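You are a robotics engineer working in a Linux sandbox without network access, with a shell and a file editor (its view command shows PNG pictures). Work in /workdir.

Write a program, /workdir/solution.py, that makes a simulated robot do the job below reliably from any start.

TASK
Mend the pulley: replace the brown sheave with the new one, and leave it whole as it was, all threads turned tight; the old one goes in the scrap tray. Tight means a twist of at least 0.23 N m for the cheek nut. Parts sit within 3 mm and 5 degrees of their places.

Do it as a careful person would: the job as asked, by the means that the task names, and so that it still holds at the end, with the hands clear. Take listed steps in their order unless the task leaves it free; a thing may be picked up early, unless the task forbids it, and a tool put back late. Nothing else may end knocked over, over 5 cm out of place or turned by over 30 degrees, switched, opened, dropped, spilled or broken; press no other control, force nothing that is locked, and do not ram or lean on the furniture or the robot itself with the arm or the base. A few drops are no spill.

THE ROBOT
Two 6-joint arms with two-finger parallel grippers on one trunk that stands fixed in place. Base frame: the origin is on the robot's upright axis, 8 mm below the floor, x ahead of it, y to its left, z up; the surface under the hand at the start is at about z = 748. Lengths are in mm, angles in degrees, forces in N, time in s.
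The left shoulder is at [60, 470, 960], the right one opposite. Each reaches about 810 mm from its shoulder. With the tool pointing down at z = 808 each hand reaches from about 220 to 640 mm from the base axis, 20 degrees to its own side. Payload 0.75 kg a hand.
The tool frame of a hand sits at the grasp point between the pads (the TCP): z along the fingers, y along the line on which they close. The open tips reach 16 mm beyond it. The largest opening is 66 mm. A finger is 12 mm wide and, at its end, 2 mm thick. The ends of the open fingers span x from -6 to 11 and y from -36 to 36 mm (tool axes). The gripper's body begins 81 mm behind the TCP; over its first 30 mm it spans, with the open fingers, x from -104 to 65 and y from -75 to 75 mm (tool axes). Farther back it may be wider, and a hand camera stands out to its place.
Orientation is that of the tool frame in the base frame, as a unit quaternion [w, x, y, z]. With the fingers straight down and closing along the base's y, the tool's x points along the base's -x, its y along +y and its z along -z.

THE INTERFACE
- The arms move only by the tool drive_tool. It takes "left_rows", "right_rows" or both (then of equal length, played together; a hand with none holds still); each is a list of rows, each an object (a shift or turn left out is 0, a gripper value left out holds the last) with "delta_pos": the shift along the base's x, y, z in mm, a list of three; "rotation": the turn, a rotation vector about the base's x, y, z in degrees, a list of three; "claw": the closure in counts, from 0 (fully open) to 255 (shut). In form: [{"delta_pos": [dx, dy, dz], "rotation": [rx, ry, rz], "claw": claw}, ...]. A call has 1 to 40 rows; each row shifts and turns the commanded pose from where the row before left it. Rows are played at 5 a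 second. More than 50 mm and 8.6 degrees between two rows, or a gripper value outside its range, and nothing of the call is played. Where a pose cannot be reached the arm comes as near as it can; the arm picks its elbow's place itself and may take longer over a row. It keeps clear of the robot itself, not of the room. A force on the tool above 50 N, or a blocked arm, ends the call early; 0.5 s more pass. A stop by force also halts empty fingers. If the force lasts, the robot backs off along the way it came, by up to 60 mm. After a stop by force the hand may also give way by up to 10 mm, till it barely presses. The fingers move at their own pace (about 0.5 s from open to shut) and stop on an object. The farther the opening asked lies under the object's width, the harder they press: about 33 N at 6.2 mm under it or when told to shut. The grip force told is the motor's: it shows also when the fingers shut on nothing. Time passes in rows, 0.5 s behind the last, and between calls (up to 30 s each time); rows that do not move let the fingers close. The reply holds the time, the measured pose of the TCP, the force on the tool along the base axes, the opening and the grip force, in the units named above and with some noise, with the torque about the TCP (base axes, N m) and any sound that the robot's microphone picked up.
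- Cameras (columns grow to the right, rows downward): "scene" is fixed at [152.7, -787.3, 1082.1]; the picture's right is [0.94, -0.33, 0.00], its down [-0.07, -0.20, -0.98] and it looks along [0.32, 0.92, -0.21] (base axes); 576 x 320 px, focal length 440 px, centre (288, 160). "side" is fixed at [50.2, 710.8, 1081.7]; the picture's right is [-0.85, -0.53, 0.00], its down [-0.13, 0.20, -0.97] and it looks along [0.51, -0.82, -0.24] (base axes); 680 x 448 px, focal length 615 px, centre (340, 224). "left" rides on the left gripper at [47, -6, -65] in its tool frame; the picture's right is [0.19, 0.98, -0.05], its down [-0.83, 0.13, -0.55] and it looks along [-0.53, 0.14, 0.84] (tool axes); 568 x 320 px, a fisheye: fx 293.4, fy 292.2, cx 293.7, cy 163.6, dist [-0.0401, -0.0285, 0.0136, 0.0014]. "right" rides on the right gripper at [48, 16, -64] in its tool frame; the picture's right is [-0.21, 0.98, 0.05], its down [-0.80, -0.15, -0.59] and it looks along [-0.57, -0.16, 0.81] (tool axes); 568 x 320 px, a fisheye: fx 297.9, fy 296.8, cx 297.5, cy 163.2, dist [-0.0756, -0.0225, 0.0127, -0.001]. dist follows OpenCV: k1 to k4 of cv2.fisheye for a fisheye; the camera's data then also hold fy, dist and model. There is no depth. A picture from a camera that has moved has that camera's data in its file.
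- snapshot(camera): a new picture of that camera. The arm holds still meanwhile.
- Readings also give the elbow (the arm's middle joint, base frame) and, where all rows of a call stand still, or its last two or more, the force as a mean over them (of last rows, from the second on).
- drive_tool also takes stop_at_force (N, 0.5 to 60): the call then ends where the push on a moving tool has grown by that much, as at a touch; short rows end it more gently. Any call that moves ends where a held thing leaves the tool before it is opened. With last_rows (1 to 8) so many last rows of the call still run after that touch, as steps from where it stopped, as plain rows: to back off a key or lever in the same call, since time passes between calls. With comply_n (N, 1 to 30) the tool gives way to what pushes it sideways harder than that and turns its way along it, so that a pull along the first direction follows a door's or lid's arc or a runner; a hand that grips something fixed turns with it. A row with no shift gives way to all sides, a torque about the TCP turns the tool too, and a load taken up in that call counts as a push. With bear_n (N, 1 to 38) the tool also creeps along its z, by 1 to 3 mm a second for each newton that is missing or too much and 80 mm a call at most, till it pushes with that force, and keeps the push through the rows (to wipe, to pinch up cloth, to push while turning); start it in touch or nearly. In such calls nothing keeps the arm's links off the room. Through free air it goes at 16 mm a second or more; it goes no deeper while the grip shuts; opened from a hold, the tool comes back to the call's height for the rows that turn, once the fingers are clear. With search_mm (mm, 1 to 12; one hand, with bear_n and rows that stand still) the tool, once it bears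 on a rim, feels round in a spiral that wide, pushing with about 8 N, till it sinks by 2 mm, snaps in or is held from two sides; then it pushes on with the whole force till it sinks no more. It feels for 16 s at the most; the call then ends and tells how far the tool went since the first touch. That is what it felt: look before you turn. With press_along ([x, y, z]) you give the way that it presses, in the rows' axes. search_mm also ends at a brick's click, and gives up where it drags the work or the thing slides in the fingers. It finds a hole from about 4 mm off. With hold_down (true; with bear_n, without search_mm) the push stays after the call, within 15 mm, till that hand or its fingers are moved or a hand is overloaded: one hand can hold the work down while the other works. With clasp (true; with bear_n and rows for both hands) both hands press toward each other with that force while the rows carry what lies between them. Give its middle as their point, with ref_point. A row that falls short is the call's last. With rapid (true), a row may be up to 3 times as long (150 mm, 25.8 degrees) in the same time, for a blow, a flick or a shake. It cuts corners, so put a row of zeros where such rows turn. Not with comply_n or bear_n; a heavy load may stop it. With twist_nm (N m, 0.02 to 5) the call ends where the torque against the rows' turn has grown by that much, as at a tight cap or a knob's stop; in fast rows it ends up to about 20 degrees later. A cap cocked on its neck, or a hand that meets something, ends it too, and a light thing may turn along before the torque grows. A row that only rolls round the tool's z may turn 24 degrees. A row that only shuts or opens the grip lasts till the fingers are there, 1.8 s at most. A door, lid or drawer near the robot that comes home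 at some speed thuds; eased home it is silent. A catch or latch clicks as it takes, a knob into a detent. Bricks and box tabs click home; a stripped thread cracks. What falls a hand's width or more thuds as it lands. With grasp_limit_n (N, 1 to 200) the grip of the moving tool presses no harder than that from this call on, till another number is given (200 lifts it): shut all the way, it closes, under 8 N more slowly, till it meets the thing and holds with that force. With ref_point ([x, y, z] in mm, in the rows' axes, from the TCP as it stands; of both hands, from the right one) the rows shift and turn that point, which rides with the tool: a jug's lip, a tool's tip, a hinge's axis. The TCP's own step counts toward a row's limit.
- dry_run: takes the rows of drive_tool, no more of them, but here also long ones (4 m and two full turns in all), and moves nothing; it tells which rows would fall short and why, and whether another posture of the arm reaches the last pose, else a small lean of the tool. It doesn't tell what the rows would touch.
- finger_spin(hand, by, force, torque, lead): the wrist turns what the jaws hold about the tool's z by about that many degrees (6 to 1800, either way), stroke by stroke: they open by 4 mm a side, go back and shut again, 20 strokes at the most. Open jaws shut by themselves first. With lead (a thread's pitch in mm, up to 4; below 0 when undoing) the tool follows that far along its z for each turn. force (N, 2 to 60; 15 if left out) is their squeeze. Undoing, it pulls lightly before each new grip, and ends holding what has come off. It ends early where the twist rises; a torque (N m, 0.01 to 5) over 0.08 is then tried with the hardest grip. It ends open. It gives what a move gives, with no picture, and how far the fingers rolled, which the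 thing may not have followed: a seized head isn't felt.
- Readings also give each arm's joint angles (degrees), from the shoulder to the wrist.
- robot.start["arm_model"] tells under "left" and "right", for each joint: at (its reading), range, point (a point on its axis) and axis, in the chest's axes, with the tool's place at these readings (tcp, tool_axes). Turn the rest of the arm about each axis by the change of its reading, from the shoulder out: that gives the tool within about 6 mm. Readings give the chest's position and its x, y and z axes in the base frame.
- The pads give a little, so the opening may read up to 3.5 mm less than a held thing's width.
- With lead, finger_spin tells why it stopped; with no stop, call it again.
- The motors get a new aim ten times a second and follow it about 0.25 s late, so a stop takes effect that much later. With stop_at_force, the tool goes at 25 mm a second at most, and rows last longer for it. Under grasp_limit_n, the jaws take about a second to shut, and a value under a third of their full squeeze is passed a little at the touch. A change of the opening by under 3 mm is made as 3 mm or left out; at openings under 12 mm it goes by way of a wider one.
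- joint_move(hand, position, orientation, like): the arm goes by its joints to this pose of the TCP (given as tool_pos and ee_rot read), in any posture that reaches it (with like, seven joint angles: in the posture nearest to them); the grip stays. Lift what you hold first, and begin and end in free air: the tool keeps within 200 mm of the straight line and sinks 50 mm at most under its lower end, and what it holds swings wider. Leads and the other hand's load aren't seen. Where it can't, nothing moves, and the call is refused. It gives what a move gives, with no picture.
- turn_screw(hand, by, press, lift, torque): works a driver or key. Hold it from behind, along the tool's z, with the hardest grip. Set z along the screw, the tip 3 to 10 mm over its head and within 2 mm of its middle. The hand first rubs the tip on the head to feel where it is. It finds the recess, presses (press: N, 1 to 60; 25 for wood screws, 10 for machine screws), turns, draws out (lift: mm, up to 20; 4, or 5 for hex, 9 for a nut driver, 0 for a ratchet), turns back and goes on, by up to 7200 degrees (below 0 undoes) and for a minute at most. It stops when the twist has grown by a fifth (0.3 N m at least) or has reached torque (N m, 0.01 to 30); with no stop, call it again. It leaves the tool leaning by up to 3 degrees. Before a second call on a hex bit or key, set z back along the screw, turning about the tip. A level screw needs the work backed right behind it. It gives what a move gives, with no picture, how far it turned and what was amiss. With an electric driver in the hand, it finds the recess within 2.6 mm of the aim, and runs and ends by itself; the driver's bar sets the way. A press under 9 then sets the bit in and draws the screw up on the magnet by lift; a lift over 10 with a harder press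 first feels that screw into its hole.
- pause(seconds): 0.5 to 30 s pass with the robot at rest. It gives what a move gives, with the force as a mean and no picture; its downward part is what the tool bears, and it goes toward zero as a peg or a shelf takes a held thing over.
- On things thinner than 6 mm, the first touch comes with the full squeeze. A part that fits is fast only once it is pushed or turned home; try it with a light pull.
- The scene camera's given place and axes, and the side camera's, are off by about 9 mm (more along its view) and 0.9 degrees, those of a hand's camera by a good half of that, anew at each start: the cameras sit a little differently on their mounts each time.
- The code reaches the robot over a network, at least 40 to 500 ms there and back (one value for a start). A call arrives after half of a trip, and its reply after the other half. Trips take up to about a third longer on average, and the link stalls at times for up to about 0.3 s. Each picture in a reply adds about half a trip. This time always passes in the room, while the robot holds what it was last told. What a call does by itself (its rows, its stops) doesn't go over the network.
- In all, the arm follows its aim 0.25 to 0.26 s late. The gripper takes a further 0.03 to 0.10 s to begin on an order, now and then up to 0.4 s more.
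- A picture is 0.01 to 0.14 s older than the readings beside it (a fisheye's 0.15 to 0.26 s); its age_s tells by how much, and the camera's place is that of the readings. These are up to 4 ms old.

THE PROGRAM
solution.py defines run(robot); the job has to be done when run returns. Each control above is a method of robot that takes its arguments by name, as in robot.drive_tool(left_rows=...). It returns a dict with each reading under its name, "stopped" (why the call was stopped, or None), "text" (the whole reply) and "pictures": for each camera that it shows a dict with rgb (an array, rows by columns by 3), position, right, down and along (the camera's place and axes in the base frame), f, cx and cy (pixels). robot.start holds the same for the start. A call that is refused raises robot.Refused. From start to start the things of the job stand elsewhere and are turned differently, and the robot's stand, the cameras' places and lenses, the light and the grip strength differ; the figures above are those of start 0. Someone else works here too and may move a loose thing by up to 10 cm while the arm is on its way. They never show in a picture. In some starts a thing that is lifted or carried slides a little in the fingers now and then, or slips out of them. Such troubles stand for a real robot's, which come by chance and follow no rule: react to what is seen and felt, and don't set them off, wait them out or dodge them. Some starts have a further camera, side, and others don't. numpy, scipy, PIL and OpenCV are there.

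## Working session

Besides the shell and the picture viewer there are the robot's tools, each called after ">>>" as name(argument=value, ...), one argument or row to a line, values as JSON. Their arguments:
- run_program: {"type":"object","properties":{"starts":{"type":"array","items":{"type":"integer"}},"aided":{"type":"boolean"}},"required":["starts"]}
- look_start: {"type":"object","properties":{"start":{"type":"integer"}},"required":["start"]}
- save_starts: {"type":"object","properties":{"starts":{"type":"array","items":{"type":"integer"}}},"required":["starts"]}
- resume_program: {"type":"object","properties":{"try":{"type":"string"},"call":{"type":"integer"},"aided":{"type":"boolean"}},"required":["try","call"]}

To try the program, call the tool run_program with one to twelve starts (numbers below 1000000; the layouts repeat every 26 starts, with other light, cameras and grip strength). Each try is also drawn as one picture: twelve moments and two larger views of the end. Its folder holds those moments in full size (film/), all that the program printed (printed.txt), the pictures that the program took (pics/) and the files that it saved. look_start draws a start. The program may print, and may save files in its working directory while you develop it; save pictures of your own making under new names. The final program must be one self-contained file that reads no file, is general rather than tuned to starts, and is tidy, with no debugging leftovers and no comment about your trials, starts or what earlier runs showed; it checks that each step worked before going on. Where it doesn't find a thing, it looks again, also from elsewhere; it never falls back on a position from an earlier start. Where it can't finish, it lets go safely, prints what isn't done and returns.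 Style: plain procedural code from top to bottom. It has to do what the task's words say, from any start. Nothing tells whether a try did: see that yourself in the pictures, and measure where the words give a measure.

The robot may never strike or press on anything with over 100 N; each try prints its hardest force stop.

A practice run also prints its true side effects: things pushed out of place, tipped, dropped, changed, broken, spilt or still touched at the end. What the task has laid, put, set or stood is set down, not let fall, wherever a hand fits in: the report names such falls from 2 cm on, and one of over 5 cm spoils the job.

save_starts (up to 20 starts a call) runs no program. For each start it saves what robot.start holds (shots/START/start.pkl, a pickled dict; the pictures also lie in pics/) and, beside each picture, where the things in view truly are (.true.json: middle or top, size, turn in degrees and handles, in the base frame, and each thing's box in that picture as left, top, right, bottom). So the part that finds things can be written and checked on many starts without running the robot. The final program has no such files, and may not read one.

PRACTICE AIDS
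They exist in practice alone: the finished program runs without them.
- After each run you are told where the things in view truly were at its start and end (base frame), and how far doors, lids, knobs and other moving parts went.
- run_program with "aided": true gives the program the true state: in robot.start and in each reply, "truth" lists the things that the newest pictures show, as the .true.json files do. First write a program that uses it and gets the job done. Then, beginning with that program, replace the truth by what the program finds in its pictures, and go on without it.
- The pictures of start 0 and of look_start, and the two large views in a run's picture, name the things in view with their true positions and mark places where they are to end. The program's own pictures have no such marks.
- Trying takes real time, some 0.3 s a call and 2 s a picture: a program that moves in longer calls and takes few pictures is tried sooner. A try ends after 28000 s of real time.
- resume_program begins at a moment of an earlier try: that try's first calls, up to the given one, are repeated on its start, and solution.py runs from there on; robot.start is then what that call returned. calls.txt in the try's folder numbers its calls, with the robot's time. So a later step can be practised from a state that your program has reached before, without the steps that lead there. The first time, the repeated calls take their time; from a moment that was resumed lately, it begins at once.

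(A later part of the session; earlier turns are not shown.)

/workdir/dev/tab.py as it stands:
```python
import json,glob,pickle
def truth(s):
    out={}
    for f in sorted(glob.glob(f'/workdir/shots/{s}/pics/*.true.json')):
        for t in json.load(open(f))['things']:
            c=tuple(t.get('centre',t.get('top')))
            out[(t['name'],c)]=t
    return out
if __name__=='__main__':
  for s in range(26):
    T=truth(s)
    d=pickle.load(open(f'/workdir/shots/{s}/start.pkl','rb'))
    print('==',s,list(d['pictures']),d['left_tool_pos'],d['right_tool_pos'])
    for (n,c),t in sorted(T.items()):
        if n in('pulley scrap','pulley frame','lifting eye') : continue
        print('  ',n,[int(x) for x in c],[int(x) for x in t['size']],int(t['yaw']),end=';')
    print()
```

View /workdir/view/a.png

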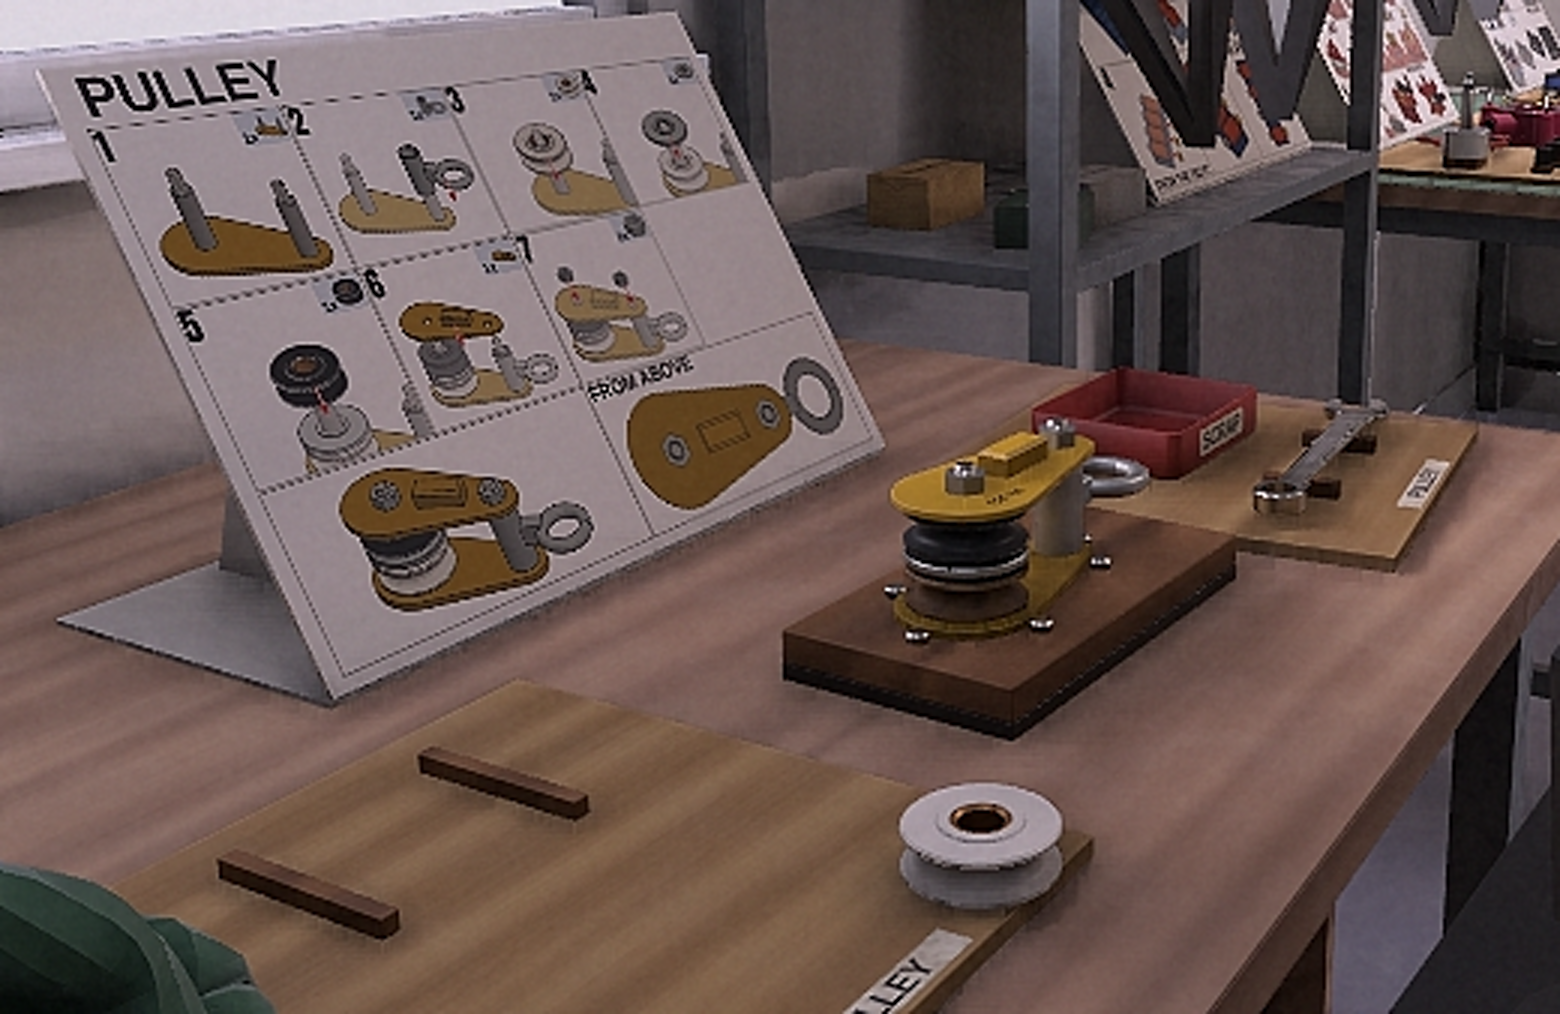

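View /workdir/view/b.png

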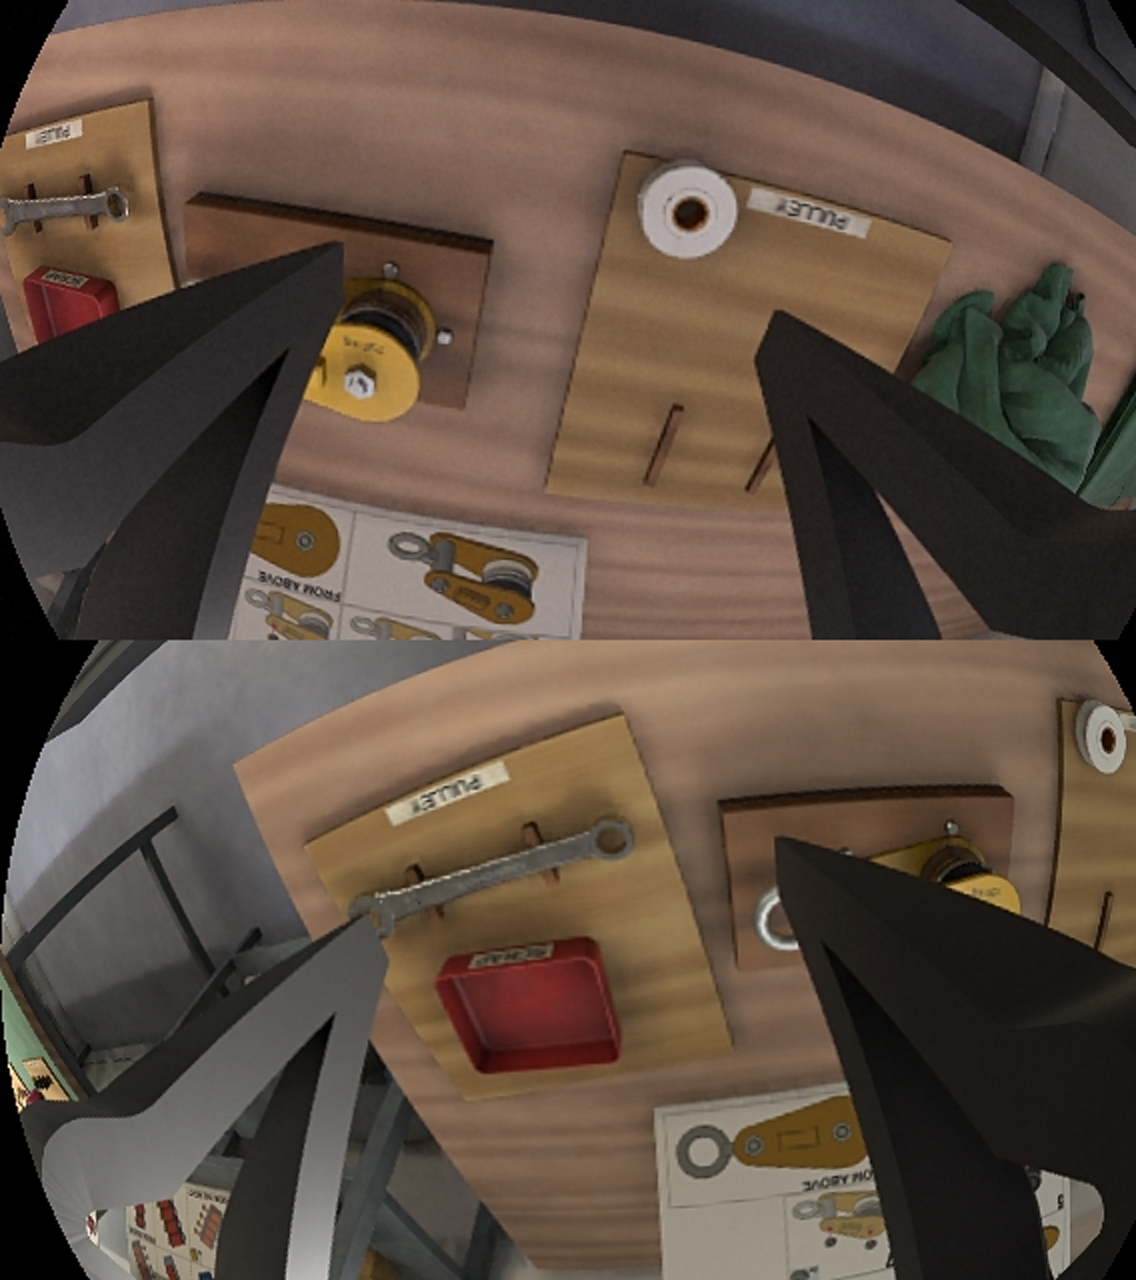

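```bash
cd /workdir && sed -i "s/\[int(x) for x in t\['size'\]\],int(t\['yaw'\])/t.get('yaw')/" dev/tab.py && python3 dev/tab.py | tail -18; python3 -c "
import cv2,numpy as np
ims=[cv2.imread(f'shots/{s}/pics/000_left.png') for s in range(1,13)]
cv2.imwrite('view/a.png',np.vstack([np.hstack(ims[i*3:i*3+3]) for i in range(4)]))
ims=[cv2.imread(f'shots/{s}/pics/000_side.png')[100:] for s in range(1,13)]
cv2.imwrite('view/b.png',np.vstack([np.hstack(ims[i*3:i*3+3]) for i in range(4)]))
"; python3 - <<'E'
import sys; sys.path.insert(0,'/workdir/dev')
from tab import *
names=set()
for s in range(26):
    for (n,c),t in truth(s).items():
        if (n,str(t.get('size'))) not in names: print(s,t)
        names.add((n,str(t.get('size'))))
E
```

```text
== 17 ['scene', 'right', 'left', 'side'] [335.3, 113.2, 985.8] [344.5, -237.3, 1067.7]
   black sheave [420, -10, 809] -93.0;   brown sheave [420, -10, 781] -93.0;   cheek nut [416, -90, 831] -164.0;   cheek nut [420, -10, 829] 82.0;   divider disc [420, -10, 795] -93.0;   green work t-shirt [434, 482, 783] None;   new sheave [331, 116, 761] 87.0;   pulley jig [418, -59, 756] -93.0;   pulley parts board [420, -344, 751] -90.0;   pulley parts board [438, 202, 750] -94.0;   pulley spanner [350, -345, 764] -90.0;   scrap tray [481, -342, 766] 147.0;   upper cheek [419, -42, 827] -93.0;
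== 18 ['scene', 'right', 'left', 'side'] [288.9, 206.2, 1107.5] [351.9, -39.8, 976.0]
   black sheave [503, 171, 800] -92.0;   brown sheave [503, 171, 772] -92.0;   cheek nut [501, 91, 822] -135.0;   cheek nut [503, 171, 821] 23.0;   divider disc [503, 171, 786] -92.0;   new sheave [495, 308, 752] 160.0;   pulley jig [502, 122, 748] -92.0;   pulley parts board [456, 399, 742] -85.0;   pulley parts board [532, -138, 743] -79.0;   pulley spanner [463, -151, 755] -79.0;   scrap tray [571, -121, 757] 176.0;   upper cheek [502, 139, 819] -92.0;
== 19 ['scene', 'right', 'left', 'side'] [348.3, 63.2, 979.0] [378.7, -327.2, 1029.1]
   black sheave [416, -91, 803] -78.0;   brown sheave [416, -91, 775] -78.0;   cheek nut [416, -91, 822] -78.0;   cheek nut [434, -169, 822] 36.0;   divider disc [416, -91, 789] -78.0;   green work t-shirt [494, 416, 777] None;   new sheave [468, 188, 755] 39.0;   pulley jig [427, -139, 750] -78.0;   pulley parts board [383, -414, 745] -96.0;   pulley parts board [491, 158, 744] -98.0;   pulley spanner [313, -407, 758] -96.0;   scrap tray [448, -404, 760] 112.0;   upper cheek [423, -122, 821] -78.0;
== 20 ['scene', 'right', 'left', 'side'] [284.5, 55.8, 1047.0] [440.6, -298.8, 1029.8]
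   black sheave [425, -69, 802] -85.0;   brown sheave [425, -69, 774] -85.0;   cheek nut [425, -69, 821] -85.0;   cheek nut [433, -148, 822] 28.0;   divider disc [425, -69, 788] -85.0;   leaflet [729, -276, 868] -101.0;   new sheave [385, 102, 754] 96.0;   pulley jig [430, -118, 750] -85.0;   pulley parts board [405, -410, 745] -90.0;   pulley parts board [482, 144, 744] -97.0;   pulley spanner [335, -410, 757] -90.0;   scrap tray [455, -430, 759] -144.0;   upper cheek [428, -101, 821] -85.0;
== 21 ['scene', 'right', 'left', 'side'] [406.0, 330.8, 1075.9] [351.7, -38.6, 989.0]
   black sheave [460, 184, 813] -69.0;   brown sheave [460, 184, 785] -69.0;   cheek nut [460, 184, 833] -113.0;   cheek nut [489, 109, 832] -69.0;   divider disc [460, 184, 799] -69.0;   green work t-shirt [428, 668, 787] None;   new sheave [451, 430, 765] 44.0;   pulley jig [478, 138, 761] -69.0;   pulley parts board [476, 414, 755] -91.0;   pulley parts board [499, -149, 756] -93.0;   pulley spanner [429, -146, 768] -93.0;   scrap tray [522, -163, 770] 106.0;   upper cheek [472, 153, 832] -69.0;
== 22 ['scene', 'right', 'left', 'side'] [339.0, 245.8, 1071.7] [352.3, -31.8, 984.3]
   black sheave [512, 185, 809] -84.0;   brown sheave [512, 185, 781] -84.0;   cheek nut [512, 185, 828] -84.0;   cheek nut [521, 105, 828] -84.0;   divider disc [512, 185, 795] -84.0;   new sheave [350, 348, 761] 73.0;   pulley jig [517, 136, 756] -84.0;   pulley parts board [456, 404, 750] -85.0;   pulley parts board [505, -135, 751] -90.0;   pulley spanner [435, -135, 764] -90.0;   scrap tray [546, -125, 766] -97.0;   upper cheek [516, 153, 827] -84.0;
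== 23 ['scene', 'right', 'left', 'side'] [323.4, 145.8, 1031.1] [335.4, -111.5, 984.3]
   black sheave [473, 76, 807] -80.0;   brown sheave [473, 76, 779] -80.0;   cheek nut [473, 76, 828] -57.0;   cheek nut [487, -3, 826] -80.0;   divider disc [473, 76, 793] -80.0;   new sheave [344, 214, 759] 145.0;   pulley jig [482, 27, 755] -80.0;   pulley parts board [435, -252, 750] -105.0;   pulley parts board [476, 310, 749] -91.0;   pulley spanner [367, -235, 762] -105.0;   scrap tray [472, -245, 764] 103.0;   upper cheek [479, 44, 826] -80.0;
== 24 ['scene', 'right', 'left', 'side'] [306.6, 178.0, 1073.2] [283.8, -56.7, 1063.9]
   black sheave [488, 131, 815] -94.0;   brown sheave [488, 131, 787] -94.0;   cheek nut [482, 51, 837] -144.0;   cheek nut [488, 131, 835] 92.0;   divider disc [488, 131, 801] -94.0;   new sheave [316, 215, 763] -35.0;   pulley jig [485, 82, 762] -94.0;   pulley parts board [460, 365, 756] -90.0;   pulley parts board [536, -186, 757] -78.0;   pulley spanner [468, -201, 770] -78.0;   scrap tray [578, -199, 772] -110.0;   upper cheek [486, 99, 833] -94.0;
== 25 ['scene', 'right', 'left', 'side'] [368.8, 196.8, 1019.7] [339.1, -100.1, 1021.4]
   black sheave [477, 63, 798] -101.0;   brown sheave [477, 63, 770] -101.0;   cheek nut [462, -15, 817] 24.0;   cheek nut [477, 63, 817] -101.0;   divider disc [477, 63, 784] -101.0;   green work t-shirt [401, 535, 772] None;   new sheave [323, 265, 750] 78.0;   pulley jig [468, 15, 745] -101.0;   pulley parts board [398, 280, 739] -90.0;   pulley parts board [475, -281, 740] -90.0;   pulley spanner [405, -282, 753] -89.0;   scrap tray [531, -276, 755] -29.0;   upper cheek [471, 31, 816] -101.0;
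0 {'name': 'new sheave', 'centre': [366.0, 234.0, 767.0], 'size': [56.0, 56.0, 20.0], 'yaw': 169.0, 'tilt': 0, 'foot_top_z': [757.0, 777.0], 'box': [300, 371, 354, 413]}
0 {'name': 'divider disc', 'centre': [479.0, 71.0, 801.0], 'size': [56.0, 56.0, 8.0], 'yaw': -90.0, 'tilt': 0, 'foot_top_z': [797.0, 805.0], 'box': [301, 291, 343, 303]}
0 {'name': 'black sheave', 'centre': [479.0, 71.0, 815.0], 'size': [56.0, 56.0, 20.0], 'yaw': -90.0, 'tilt': 0, 'foot_top_z': [805.0, 825.0], 'box': [301, 280, 343, 298]}
0 {'name': 'lifting eye', 'centre': [479.0, -38.0, 801.0], 'size': [83.0, 54.0, 48.0], 'yaw': -90.0, 'tilt': 0, 'foot_top_z': [776.0, 825.0], 'box': [344, 262, 383, 296]}
0 {'name': 'upper cheek', 'centre': [479.0, 39.0, 833.0], 'size': [131.0, 66.0, 15.0], 'yaw': -90.0, 'tilt': 0, 'foot_top_z': [826.0, 841.0], 'box': [297, 254, 365, 284]}
0 {'name': 'cheek nut', 'centre': [479.0, 71.0, 834.0], 'size': [17.0, 20.0, 8.0], 'yaw': -90.0, 'tilt': 0, 'foot_top_z': [830.0, 838.0], 'box': [315, 266, 328, 276]}
0 {'name': 'brown sheave', 'centre': [479.0, 71.0, 787.0], 'size': [56.0, 56.0, 20.0], 'yaw': -90.0, 'tilt': 0, 'foot_top_z': [777.0, 797.0], 'box': [301, 297, 343, 318]}
0 {'name': 'pulley scrap', 'top': [551.0, -238.0, 761.0], 'size': [114.0, 94.0], 'yaw': -89.0}
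0 {'name': 'pulley frame', 'centre': [479.0, 39.0, 807.0], 'size': [131.0, 66.0, 70.0], 'yaw': -90.0, 'tilt': 0, 'foot_top_z': [772.0, 842.0], 'box': [298, 249, 365, 324]}
0 {'name': 'pulley spanner', 'centre': [441.0, -246.0, 769.0], 'size': [215.0, 39.0, 11.0], 'yaw': -81.0, 'tilt': 2, 'foot_top_z': [763.0, 776.0], 'handles': [[440.0, -247.0, 769.0]], 'box': [418, 243, 463, 282]}
0 {'name': 'pulley jig', 'centre': [479.0, 22.0, 762.0], 'size': [215.0, 120.0, 29.0], 'yaw': -90.0, 'tilt': 0, 'foot_top_z': [748.0, 777.0], 'box': [261, 279, 412, 357]}
0 {'name': 'pulley parts board', 'centre': [510.0, -236.0, 757.0], 'size': [250.0, 280.0, 19.0], 'yaw': -81.0, 'tilt': 0, 'foot_top_z': [748.0, 767.0], 'box': [315, 238, 493, 301]}
0 {'name': 'pulley parts board', 'centre': [480.0, 322.0, 756.0], 'size': [250.0, 280.0, 17.0], 'yaw': -88.0, 'tilt': 0, 'foot_top_z': [748.0, 765.0], 'box': [36, 336, 365, 448]}
0 {'name': 'scrap tray', 'centre': [551.0, -238.0, 772.0], 'size': [120.0, 100.0, 30.0], 'yaw': -89.0, 'tilt': 0, 'foot_top_z': [757.0, 787.0], 'box': [344, 233, 419, 270]}
1 {'name': 'leaflet', 'centre': [734.0, 39.0, 879.0], 'size': [420.0, 193.0, 265.0], 'yaw': -87.0, 'tilt': 0, 'foot_top_z': [747.0, 1012.0], 'box': [29, 96, 282, 341]}
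17 {'name': 'green work t-shirt', 'centre': [434.0, 482.0, 783.0], 'corners': [[295.0, 527.0, 754.0], [418.0, 370.0, 771.0], [574.0, 479.0, 744.0], [441.0, 602.0, 749.0]], 'top_z': 883.0, 'own_corners': [[299.0, 528.0, 744.0], [434.0, 500.0, 743.0], [347.0, 407.0, 745.0], [366.0, 562.0, 743.0]], 'lies_open': 0.13, 'neck': [573.0, 471.0, 751.0], 'box': [185, 172, 305, 245]}
```

View /workdir/view/a.png

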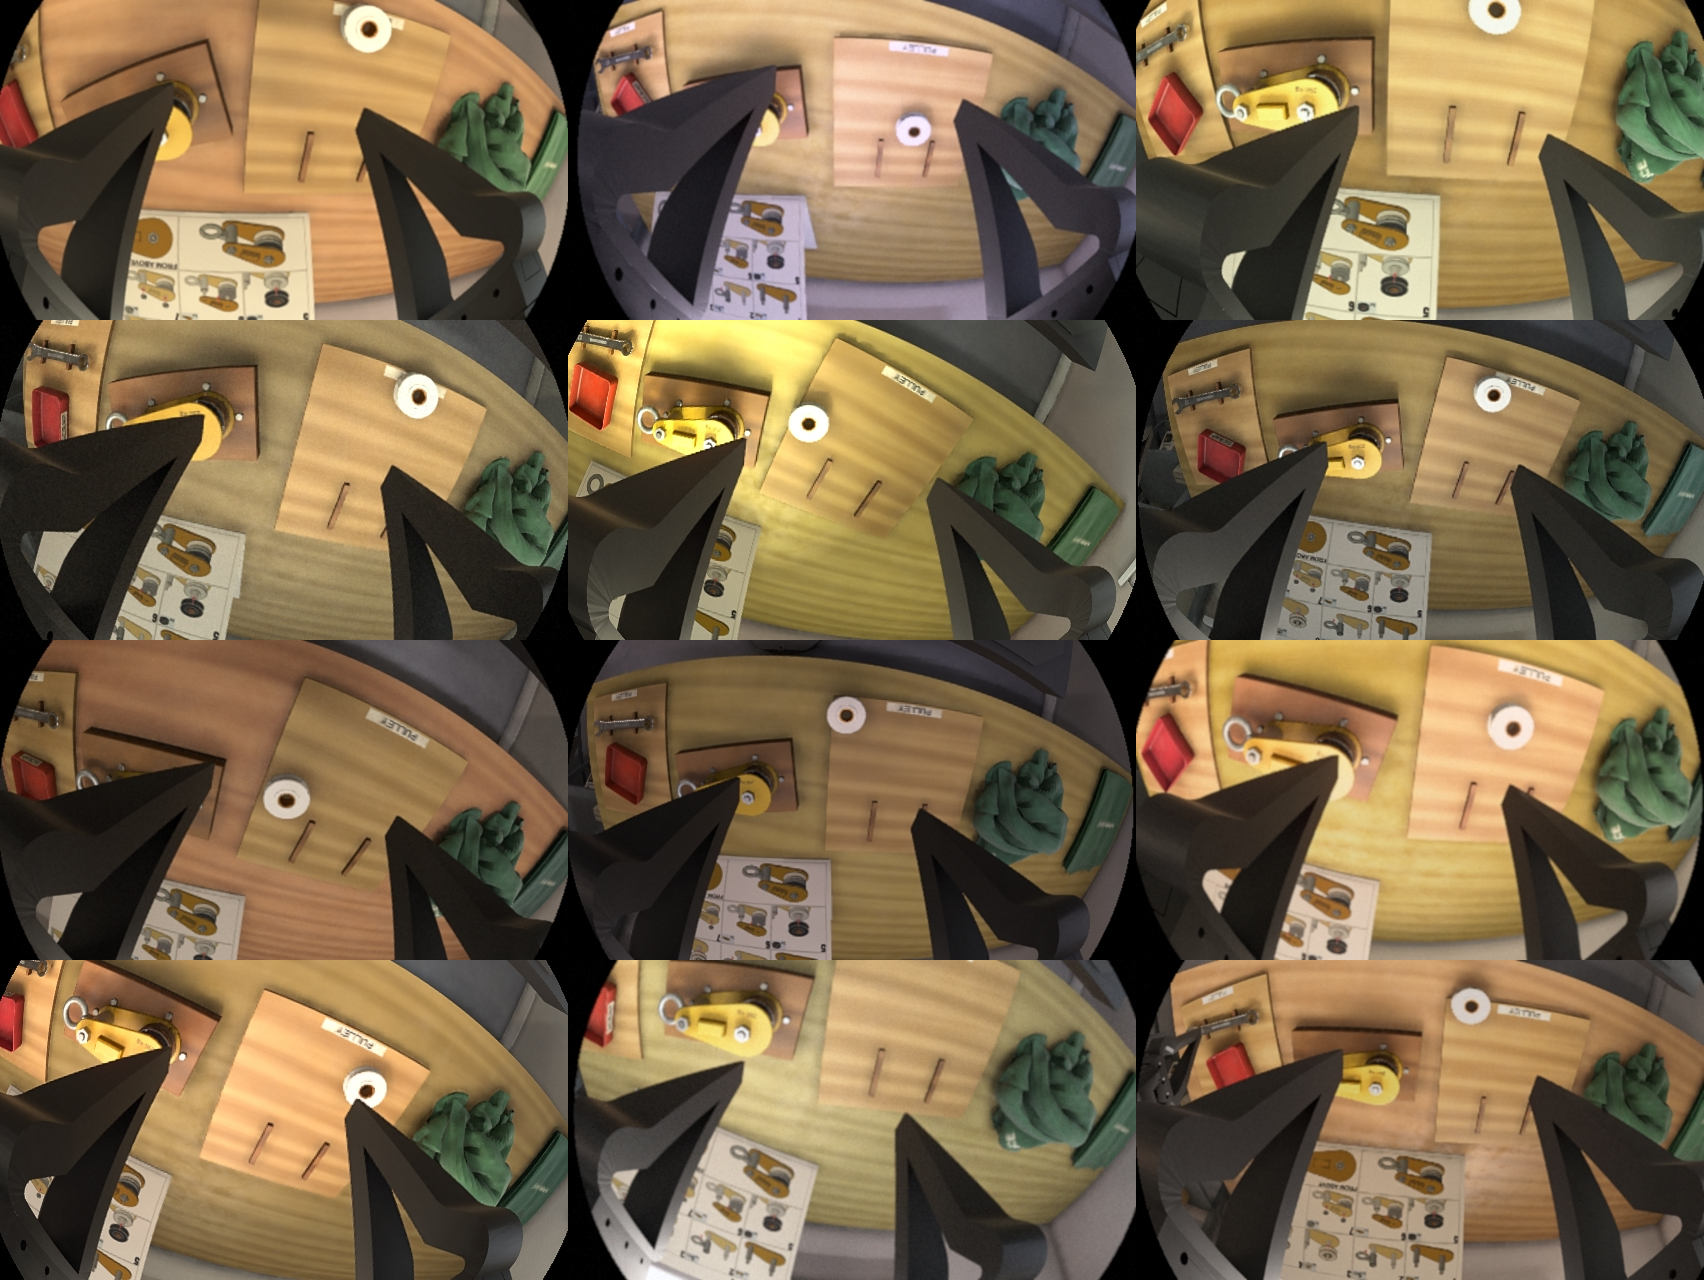

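View /workdir/view/b.png

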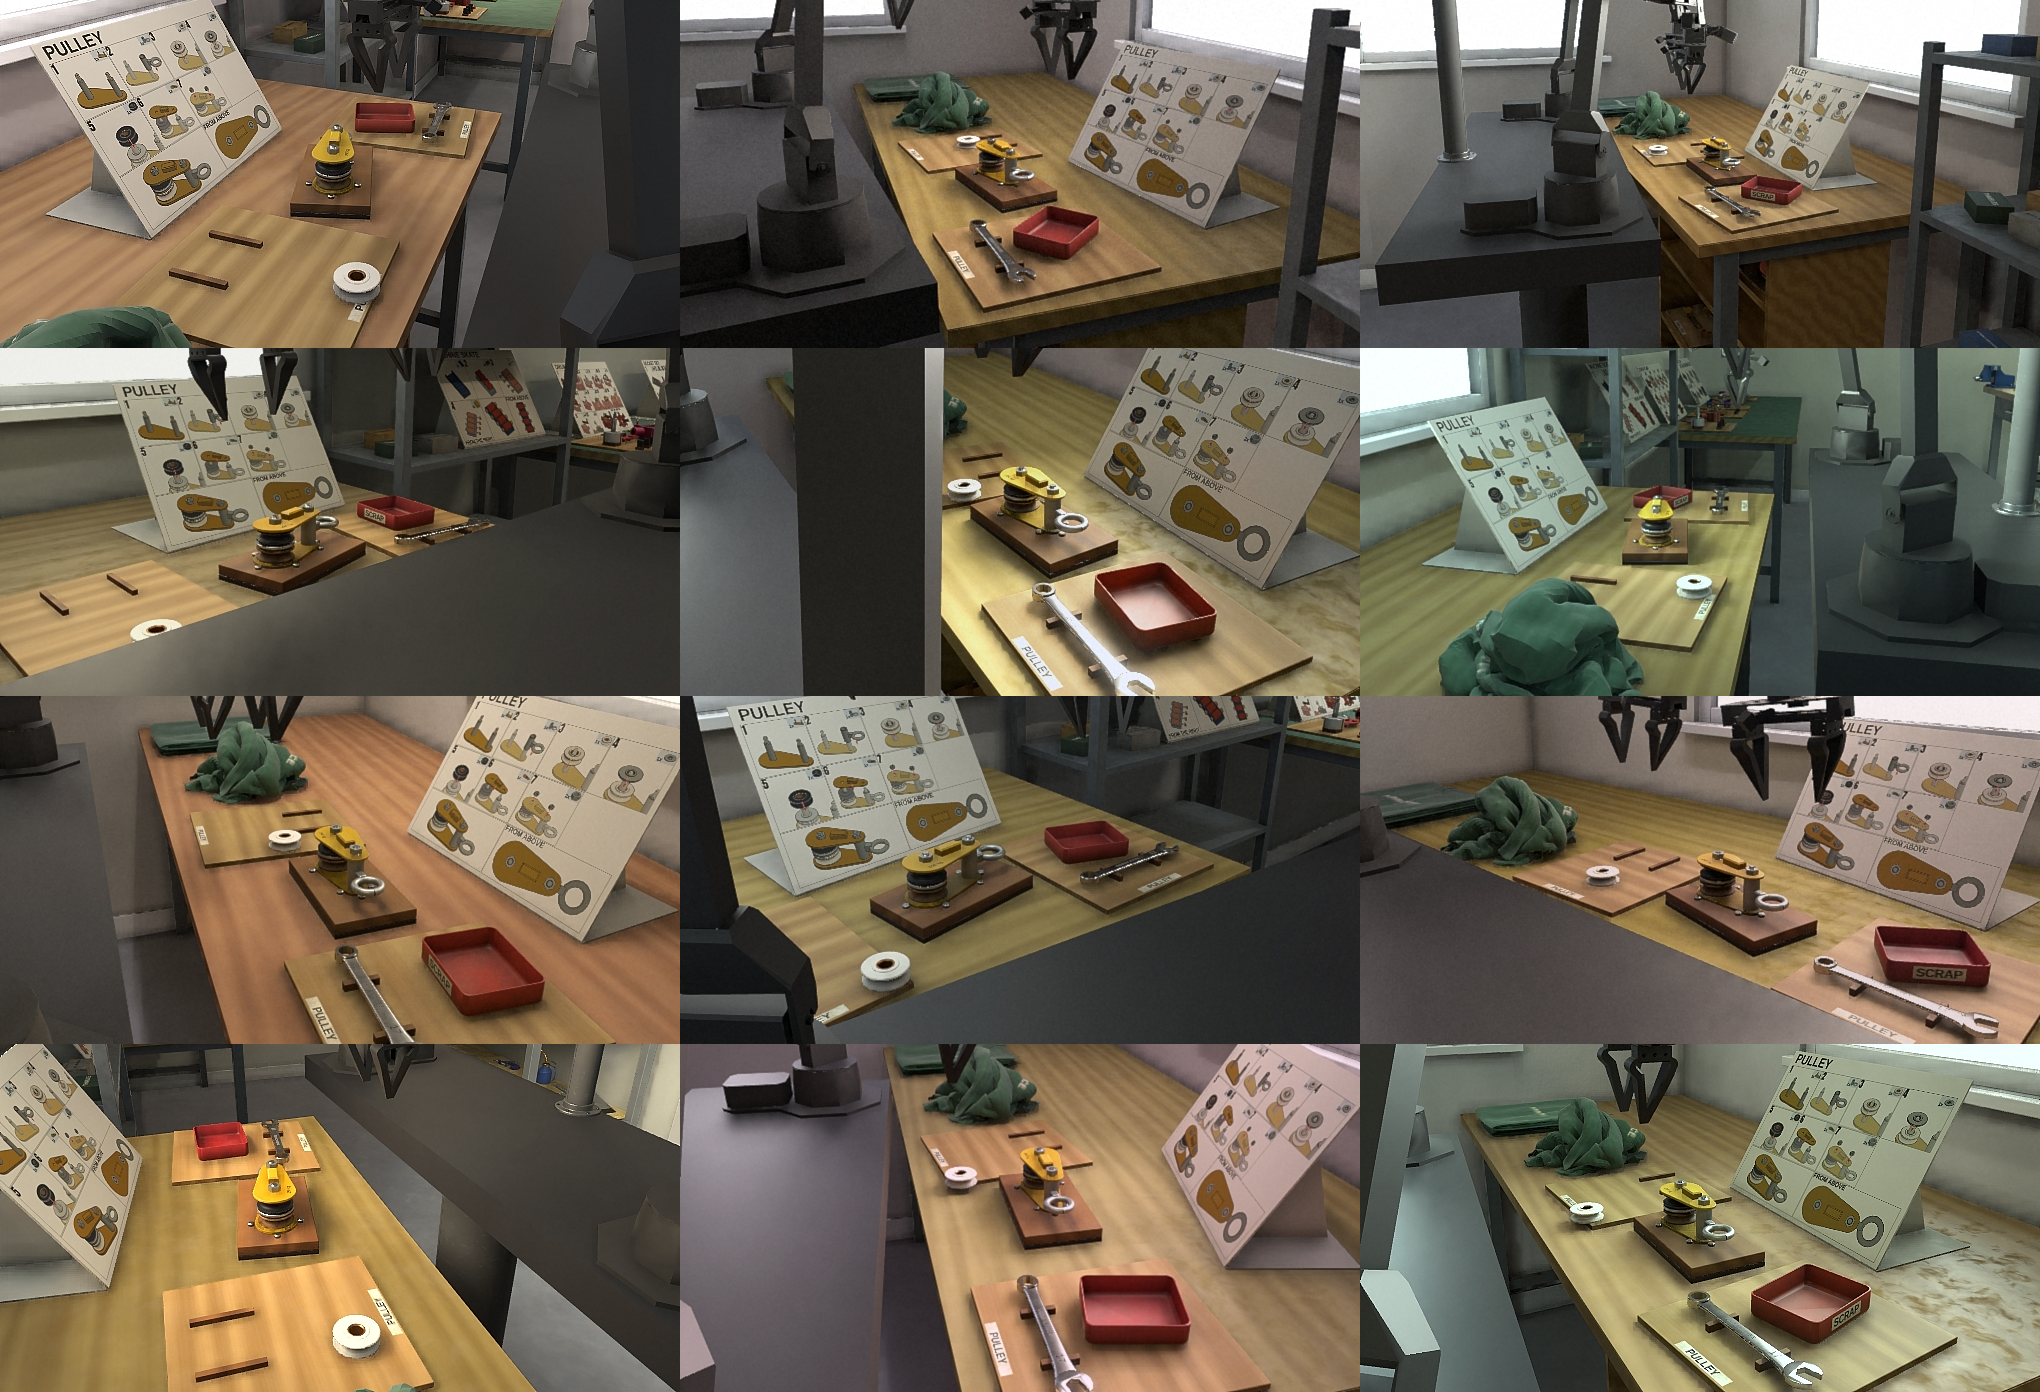

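```bash
cd /workdir && python3 -c "
import importlib
for m in ['mujoco','torch','sklearn','skimage','matplotlib','numba','trimesh']:
    print(m, importlib.util.find_spec(m) is not None)
" 2>&1 | tail -8; python3 --version; which gcc g++ cc; cat > solution.py <<'E'
import numpy as np, time, pickle, os
from scipy.spatial.transform import Rotation as Ro
def run(robot):
    st={'r':robot.start}
    log=[]
    def pose(h):
        r=st['r'];q=r[h+'_ee_rot']
        return np.array(r[h+'_tool_pos'],float),Ro.from_quat([q[1],q[2],q[3],q[0]])
    def down(yaw,tilt=0):
        return Ro.from_euler('z',yaw,degrees=True)*Ro.from_euler('y',180-tilt,degrees=True)
    def go(h,p,R,claw=None):
        p0,R0=pose(h)
        d=np.array(p)-p0; w=(R*R0.inv()).as_rotvec(degrees=True)
        n=int(max(np.linalg.norm(d)/30,np.linalg.norm(w)/8))+1
        rows=[{'delta_pos':list(d/n),'rotation':list(w/n)} for i in range(n)]
        if claw is not None: rows[0]['claw']=claw
        t=time.time()
        r=robot.drive_tool(**{h+'_rows':rows}); st['r']=r
        p1,R1=pose(h)
        print('go',p,'err',(p1-p).round(1),(R1*R.inv()).as_rotvec(degrees=True).round(2),'F',r[h+'_wrist_force'],'pics',list(r['pictures']),'t',round(time.time()-t,2),r['clock'],r['stopped'])
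        return r
    def snap(h):
        t=time.time()
        r=robot.snapshot(camera=h); log.append(r)
        print('snap',round(time.time()-t,2),list(r))
        return r
    print([a for a in dir(robot) if not a.startswith('_')])
    r=go('left',[400,100,980],down(0)); print(r['text'])
    r=snap('left'); print(r['text']); print(r.get('truth'))
    go('left',[400,100,980],down(0))
    go('left',[400,100,980],down(0))
    go('left',[400,100,980],down(0))
    go('left',[460,60,920],down(0)); snap('left')
    go('left',[479,71,880],down(0)); snap('left')
    go('left',[479,71,880],down(-90)); snap('left')
    go('left',[479,71,880],down(-90),128); snap('left')
    go('left',[479,71,880],down(-90),255); snap('left')
    go('left',[479,71,880],down(90),0); snap('left')
    go('left',[400,60,860],down(0,30),0); snap('left')
    go('left',[366,234,860],down(0,0),0); snap('left')
    go('left',[366,234,815],down(0,0),0); snap('left')
    snap('side')
    r=robot.dry_run(left_rows=[{'delta_pos':[113,-243,50]}]); print(r)
    pickle.dump(log,open('log.pkl','wb'))
E
```

```text
Traceback (most recent call last):
  File "<string>", line 4, in <module>
    print(m, importlib.util.find_spec(m) is not None)
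             ^^^^^^^^^^^^^^
AttributeError: module 'importlib' has no attribute 'util'
Python 3.13.15which: no gcc in (/usr/local/sbin:/usr/local/bin:/usr/sbin:/usr/bin:/sbin:/bin)
which: no g++ in (/usr/local/sbin:/usr/local/bin:/usr/sbin:/usr/bin:/sbin:/bin)
which: no cc in (/usr/local/sbin:/usr/local/bin:/usr/sbin:/usr/bin:/sbin:/bin)
```

>>> run_program(
  starts=[0],
  aided=true,
)

```text
start 0: the program ran to its end; ended at 24 s after 25 calls; force stops 0; side effects: none; picture: runs/003_start0/film.png
truly, at the start (base frame, mm): new sheave middle [366.0, 234.0, 767.0], turned 169.0 degrees; divider disc middle [479.0, 71.0, 801.0], turned -90.0 degrees; black sheave middle [479.0, 71.0, 815.0], turned -90.0 degrees; lifting eye middle [479.0, -38.0, 801.0], turned -90.0 degrees; upper cheek middle [479.0, 39.0, 833.0], turned -90.0 degrees; cheek nut middle [479.0, 71.0, 834.0], turned -90.0 degrees; cheek nut middle [479.0, -9.0, 834.0], turned -90.0 degrees; brown sheave middle [479.0, 71.0, 787.0], turned -90.0 degrees; pulley scrap top [551.0, -238.0, 761.0], turned -89.0 degrees; pulley frame middle [479.0, 39.0, 807.0], turned -90.0 degrees; pulley spanner middle [441.0, -246.0, 769.0], turned -81.0 degrees; pulley jig middle [479.0, 22.0, 762.0], turned -90.0 degrees; pulley parts board middle [510.0, -236.0, 757.0], turned -81.0 degrees; pulley parts board middle [480.0, 322.0, 756.0], turned -88.0 degrees; scrap tray middle [551.0, -238.0, 772.0], turned -89.0 degrees
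truly, at the end (base frame, mm): new sheave middle [366.0, 234.0, 767.0], turned 169.0 degrees; divider disc middle [479.0, 71.0, 801.0], turned -90.0 degrees; black sheave middle [479.0, 71.0, 815.0], turned -90.0 degrees; lifting eye middle [479.0, -38.0, 801.0], turned -90.0 degrees; upper cheek middle [479.0, 39.0, 833.0], turned -90.0 degrees; cheek nut middle [479.0, 71.0, 834.0], turned -90.0 degrees; cheek nut middle [479.0, -9.0, 834.0], turned -90.0 degrees; brown sheave middle [479.0, 71.0, 787.0], turned -90.0 degrees; pulley scrap top [551.0, -238.0, 761.0], turned -89.0 degrees; pulley frame middle [479.0, 39.0, 807.0], turned -90.0 degrees; pulley jig middle [479.0, 22.0, 762.0], turned -90.0 degrees; pulley parts board middle [480.0, 322.0, 756.0], turned -88.0 degrees; leaflet middle [784.0, 47.0, 880.0], turned -88.0 degrees; pulley spanner middle [441.0, -246.0, 769.0], turned -81.0 degrees; pulley parts board middle [510.0, -236.0, 757.0], turned -81.0 degrees; scrap tray middle [551.0, -238.0, 772.0], turned -89.0 degrees
 reaches the last pose from here)', 'left hand would fall short': 'row 1 (row 1: joint 6 at its end (1 is at the shoulder); short by 270.0 mm and 0.0 degrees; no clear posture reaches the last pose from here)', 'truth': [{'name': 'new sheave', 'centre': [366.0, 234.0, 767.0], 'size': [56.0, 56.0, 20.0], 'yaw': 169.0, 'tilt': 0, 'foot_top_z': [757.0, 777.0]}, {'name': 'divider disc', 'centre': [479.0, 71.0, 801.0], 'size': [56.0, 56.0, 8.0], 'yaw': -90.0, 'tilt': 0, 'foot_top_z': [797.0, 805.0]}, {'name': 'black sheave', 'centre': [479.0, 71.0, 815.0], 'size': [56.0, 56.0, 20.0], 'yaw': -90.0, 'tilt': 0, 'foot_top_z': [805.0, 825.0]}, {'name': 'lifting eye', 'centre': [479.0, -38.0, 801.0], 'size': [83.0, 54.0, 48.0], 'yaw': -90.0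, 'tilt': 0, 'foot_top_z': [776.0, 825.0]}, {'name': 'upper cheek', 'centre': [479.0, 39.0, 833.0], 'size': [131.0, 66.0, 15.0], 'yaw': -90.0, 'tilt': 0, 'foot_top_z': [826.0, 841.0]}, {'name': 'cheek nut', 'centre': [479.0, 71.0, 834.0], 'size': [17.0, 20.0, 8.0], 'yaw': -90.0, 'tilt': 0, 'foot_top_z': [830.0, 838.0]}, {'name': 'cheek nut', 'centre': [479.0, -9.0, 834.0], 'size': [17.0, 20.0, 8.0], 'yaw': -90.0, 'tilt': 0, 'foot_top_z': [830.0, 838.0]}, {'name': 'brown sheave', 'centre': [479.0, 71.0, 787.0], 'size': [56.0, 56.0, 20.0], 'yaw': -90.0, 'tilt': 0, 'foot_top_z': [777.0, 797.0]}, {'name': 'pulley scrap', 'top': [551.0, -238.0, 761.0], 'size': [114.0, 94.0], 'yaw': -89.0}, {'name': 'pulley frame', 'centre': [479.0, 39.0, 807.0], 'size': [131.0, 66.0, 70.0], 'yaw': -90.0, 'tilt': 0, 'foot_top_z': [772.0, 842.0]}, {'name': 'pulley jig', 'centre': [479.0, 22.0, 762.0], 'size': [215.0, 120.0, 29.0], 'yaw': -90.0, 'tilt': 0, 'foot_top_z': [748.0, 777.0]}, {'name': 'pulley parts board', 'centre': [480.0, 322.0, 756.0], 'size': [250.0, 280.0, 17.0], 'yaw': -88.0, 'tilt': 0, 'foot_top_z': [748.0, 765.0]}, {'name': 'leaflet', 'centre': [784.0, 47.0, 880.0], 'size': [420.0, 193.0, 265.0], 'yaw': -88.0, 'tilt': 0, 'foot_top_z': [748.0, 1013.0]}, {'name': 'pulley spanner', 'centre': [441.0, -246.0, 769.0], 'size': [215.0, 39.0, 11.0], 'yaw': -81.0, 'tilt': 2, 'foot_top_z': [763.0, 776.0], 'handles': [[440.0, -247.0, 769.0]]}, {'name': 'pulley parts board', 'centre': [510.0, -236.0, 757.0], 'size': [250.0, 280.0, 19.0], 'yaw': -81.0, 'tilt': 0, 'foot_top_z': [748.0, 767.0]}, {'name': 'scrap tray', 'centre': [551.0, -238.0, 772.0], 'size': [120.0, 100.0, 30.0], 'yaw': -89.0, 'tilt': 0, 'foot_top_z': [757.0, 787.0]}], 'pictures': {}}
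```

```bash
cd /workdir; ls runs runs/003_start0 runs/003_start0/*/; cut -c1-420 runs/003_start0/printed.txt | grep -v "^snap" ; head -5 runs/003_start0/calls.txt | cut -c1-300; grep "^snap" runs/003_start0/printed.txt | cut -c1-12 | tr '\n' ' '; pip list 2>/dev/null
```

```text
runs:
003_start0

runs/003_start0:
calls.txt
film
film.png
log.pkl
pics
printed.txt
solution.py

runs/003_start0/film/:
00_0s.png
01_0s.png
02_6s.png
03_6s.png
04_6s.png
05_12s.png
06_12s.png
07_19s.png
08_19s.png
09_19s.png
10_24s.png
11_24s.png

runs/003_start0/pics/:
000_left.json
000_left.png
000_right.json
000_right.png
000_scene.json
000_scene.png
000_side.json
000_side.png
002_left.json
002_left.png
008_left.json
008_left.png
010_left.json
010_left.png
013_left.json
013_left.png
015_left.json
015_left.png
017_left.json
017_left.png
020_left.json
020_left.png
022_left.json
022_left.png
024_left.json
024_left.png
026_left.json
026_left.png
027_side.json
027_side.png
['Refused', 'start']
go [400, 100, 980] err [-3.8  1.8  0.4] [-0.11  0.   -0.11] F [-14.9, 15.5, -6.4] pics [] t 0.8 1.5 None
clock: 1.5
left_tool_pos: [396.2, 101.8, 980.4]
left_ee_rot: [0.0, 0.001, 1.0, -0.001]
left_wrist_force: [-14.9, 15.5, -6.4]
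left_torque: [-0.21, -0.31, 0.02]
left_opening: 66.1
left_grasp_force: 0.1
left_joint angles: [47.6, 29.3, 0.0, 63.1, 0.1, 87.6, 47.4]
left_elbow: [194.0, 323.1, 1192.9]
right_tool_pos: [332.2, -122.2, 1041.6]
right_ee_rot: [-0.004, 0.001, 1.0, -0.004]
right_wrist_force: [-2.4, -4.2, -4.0]
right_torque: [0.36, -0.14, 0.01]
right_opening: 66.1
right_grasp_force: 0.1
right_joint angles: [51.9, 16.9, 0.0, 70.9, 0.1, 92.9, 52.0]
right_elbow: [148.9, -356.2, 1230.1]
left joints allow a turn about the tool's z of: [220.0, -120.0]
chest position: [0.1, 0.1, 960.1]
chest axes: [[1.0, 0.0, 0.0], [0.0, 1.0, 0.0], [0.0, 0.0, 1.0]]
taken
[{'name': 'new sheave', 'centre': [366.0, 234.0, 767.0], 'size': [56.0, 56.0, 20.0], 'yaw': 169.0, 'tilt': 0, 'foot_top_z': [757.0, 777.0]}, {'name': 'divider disc', 'centre': [479.0, 71.0, 801.0], 'size': [56.0, 56.0, 8.0], 'yaw': -90.0, 'tilt': 0, 'foot_top_z': [797.0, 805.0]}, {'name': 'black sheave', 'centre': [479.0, 71.0, 815.0], 'size': [56.0, 56.0, 20.0], 'yaw': -90.0, 'tilt': 0, 'foot_top_z': [805.0, 825.0]}
go [400, 100, 980] err [ 0.7 -0.5 -0.3] [-0.11  0.   -0.11] F [-15.8, 16.0, -6.2] pics [] t 0.57 3.0 None
go [400, 100, 980] err [ 0.9 -0.6  0.4] [-0.11  0.   -0.11] F [-14.7, 15.5, -6.7] pics [] t 0.49 3.9 None
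go [400, 100, 980] err [ 0.6 -0.4  0.4] [-0.    0.11  0.11] F [-10.6, 10.7, -3.3] pics [] t 0.5 4.8 None
go [460, 60, 920] err [-1.8  0.1 -1.5] [-0.11  0.    0.34] F [-22.1, 23.0, -6.1] pics [] t 0.9 6.5 None
go [479, 71, 880] err [-0.6 -0.9  4.1] [ 0.   -0.34 -0.23] F [5.8, -6.8, 5.2] pics [] t 0.71 8.1 None
go [479, 71, 880] err [ 2.   1.4 -2.4] [0.32 0.97 0.16] F [-3.5, 3.0, 2.9] pics [] t 1.68 11.6 None
go [479, 71, 880] err [  0.8   2.2 -10. ] [ 0.49  1.13 -0.16] F [17.1, -14.9, 3.5] pics [] t 0.59 13.0 None
go [479, 71, 880] err [ -0.8   1.  -12.4] [ 0.81  0.81 -0.16] F [16.4, -15.2, -2.6] pics [] t 0.56 14.4 None
go [479, 71, 880] err [-0.6 -1.6 15.1] [ 2.35  3.35 51.55] F [-4.5, 4.1, 0.2] pics [] t 2.21 18.9 None
go [400, 60, 860] err [77.8 10.4 26.7] [-30.95  13.49 138.79] F [7.9, -7.1, 0.3] pics [] t 0.57 20.2 None
go [366, 234, 860] err [ 111.8 -163.6   26.5] [  5.99   0.6  141.22] F [7.5, -6.9, 1.5] pics [] t 0.55 21.5 None
go [366, 234, 815] err [ 109.5 -162.    61.5] [  7.34  -0.15 141.03] F [-4.5, 4.6, -6.0] pics [] t 0.63 22.8 None
{'stopped': None, 'text': 'left hand would fall short: row 1 (row 1: joint 6 at its end (1 is at the shoulder); short by 270.0 mm and 0.0 degrees; no clear posture reaches the last pose from here)', 'left hand would fall short': 'row 1 (row 1: joint 6 at its end (1 is at the shoulder); short by 270.0 mm and 0.0 degrees; no clear posture reaches the last pose from here)', 'truth': [{'name': 'new sheave', 'centre': [36
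1 1.5 s drive_tool
2 1.9 s snapshot
3 3.0 s drive_tool
4 3.9 s drive_tool
5 4.8 s drive_tool
snap 0.8 ['s snap 0.67 [' snap 0.61 [' snap 0.68 [' snap 0.6 ['s snap 0.57 [' snap 0.76 [' snap 0.6 ['s snap 0.59 [' snap 0.63 [' snap 0.74 [' 
```

```bash
cd /workdir && cat > dev/sheet.py <<'E'
import cv2,numpy as np,sys,glob
def sheet(files,out,cols=3,scale=1.0,crop=None,label=True):
    ims=[]
    for f in files:
        im=cv2.imread(f) if isinstance(f,str) else f
        if crop: im=im[crop[1]:crop[3],crop[0]:crop[2]]
        im=cv2.resize(im,None,fx=scale,fy=scale,interpolation=cv2.INTER_CUBIC if scale>=1 else cv2.INTER_AREA)
        if label and isinstance(f,str): cv2.putText(im,f.split('/')[-1][:-4],(3,14),0,0.5,(0,255,255),1)
        ims.append(im)
    h=max(i.shape[0] for i in ims);w=max(i.shape[1] for i in ims)
    rows=(len(ims)+cols-1)//cols
    S=np.zeros((rows*h,cols*w,3),np.uint8)
    for k,i in enumerate(ims): S[k//cols*h:k//cols*h+i.shape[0],k%cols*w:k%cols*w+i.shape[1]]=i
    cv2.imwrite(out,S)
if __name__=='__main__':
    sheet(sys.argv[4:],sys.argv[1],int(sys.argv[2]),float(sys.argv[3]))
E
python3 dev/sheet.py view/a.png 3 1 runs/003_start0/pics/0{02,08,10,13,15,17,20,22,26}_left.png; python3 -c "
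import pickle
L=pickle.load(open('runs/003_start0/log.pkl','rb'))
print(list(L[0]))
"
```

```text
['stopped', 'text', 'taken', 'truth', 'pictures']
```

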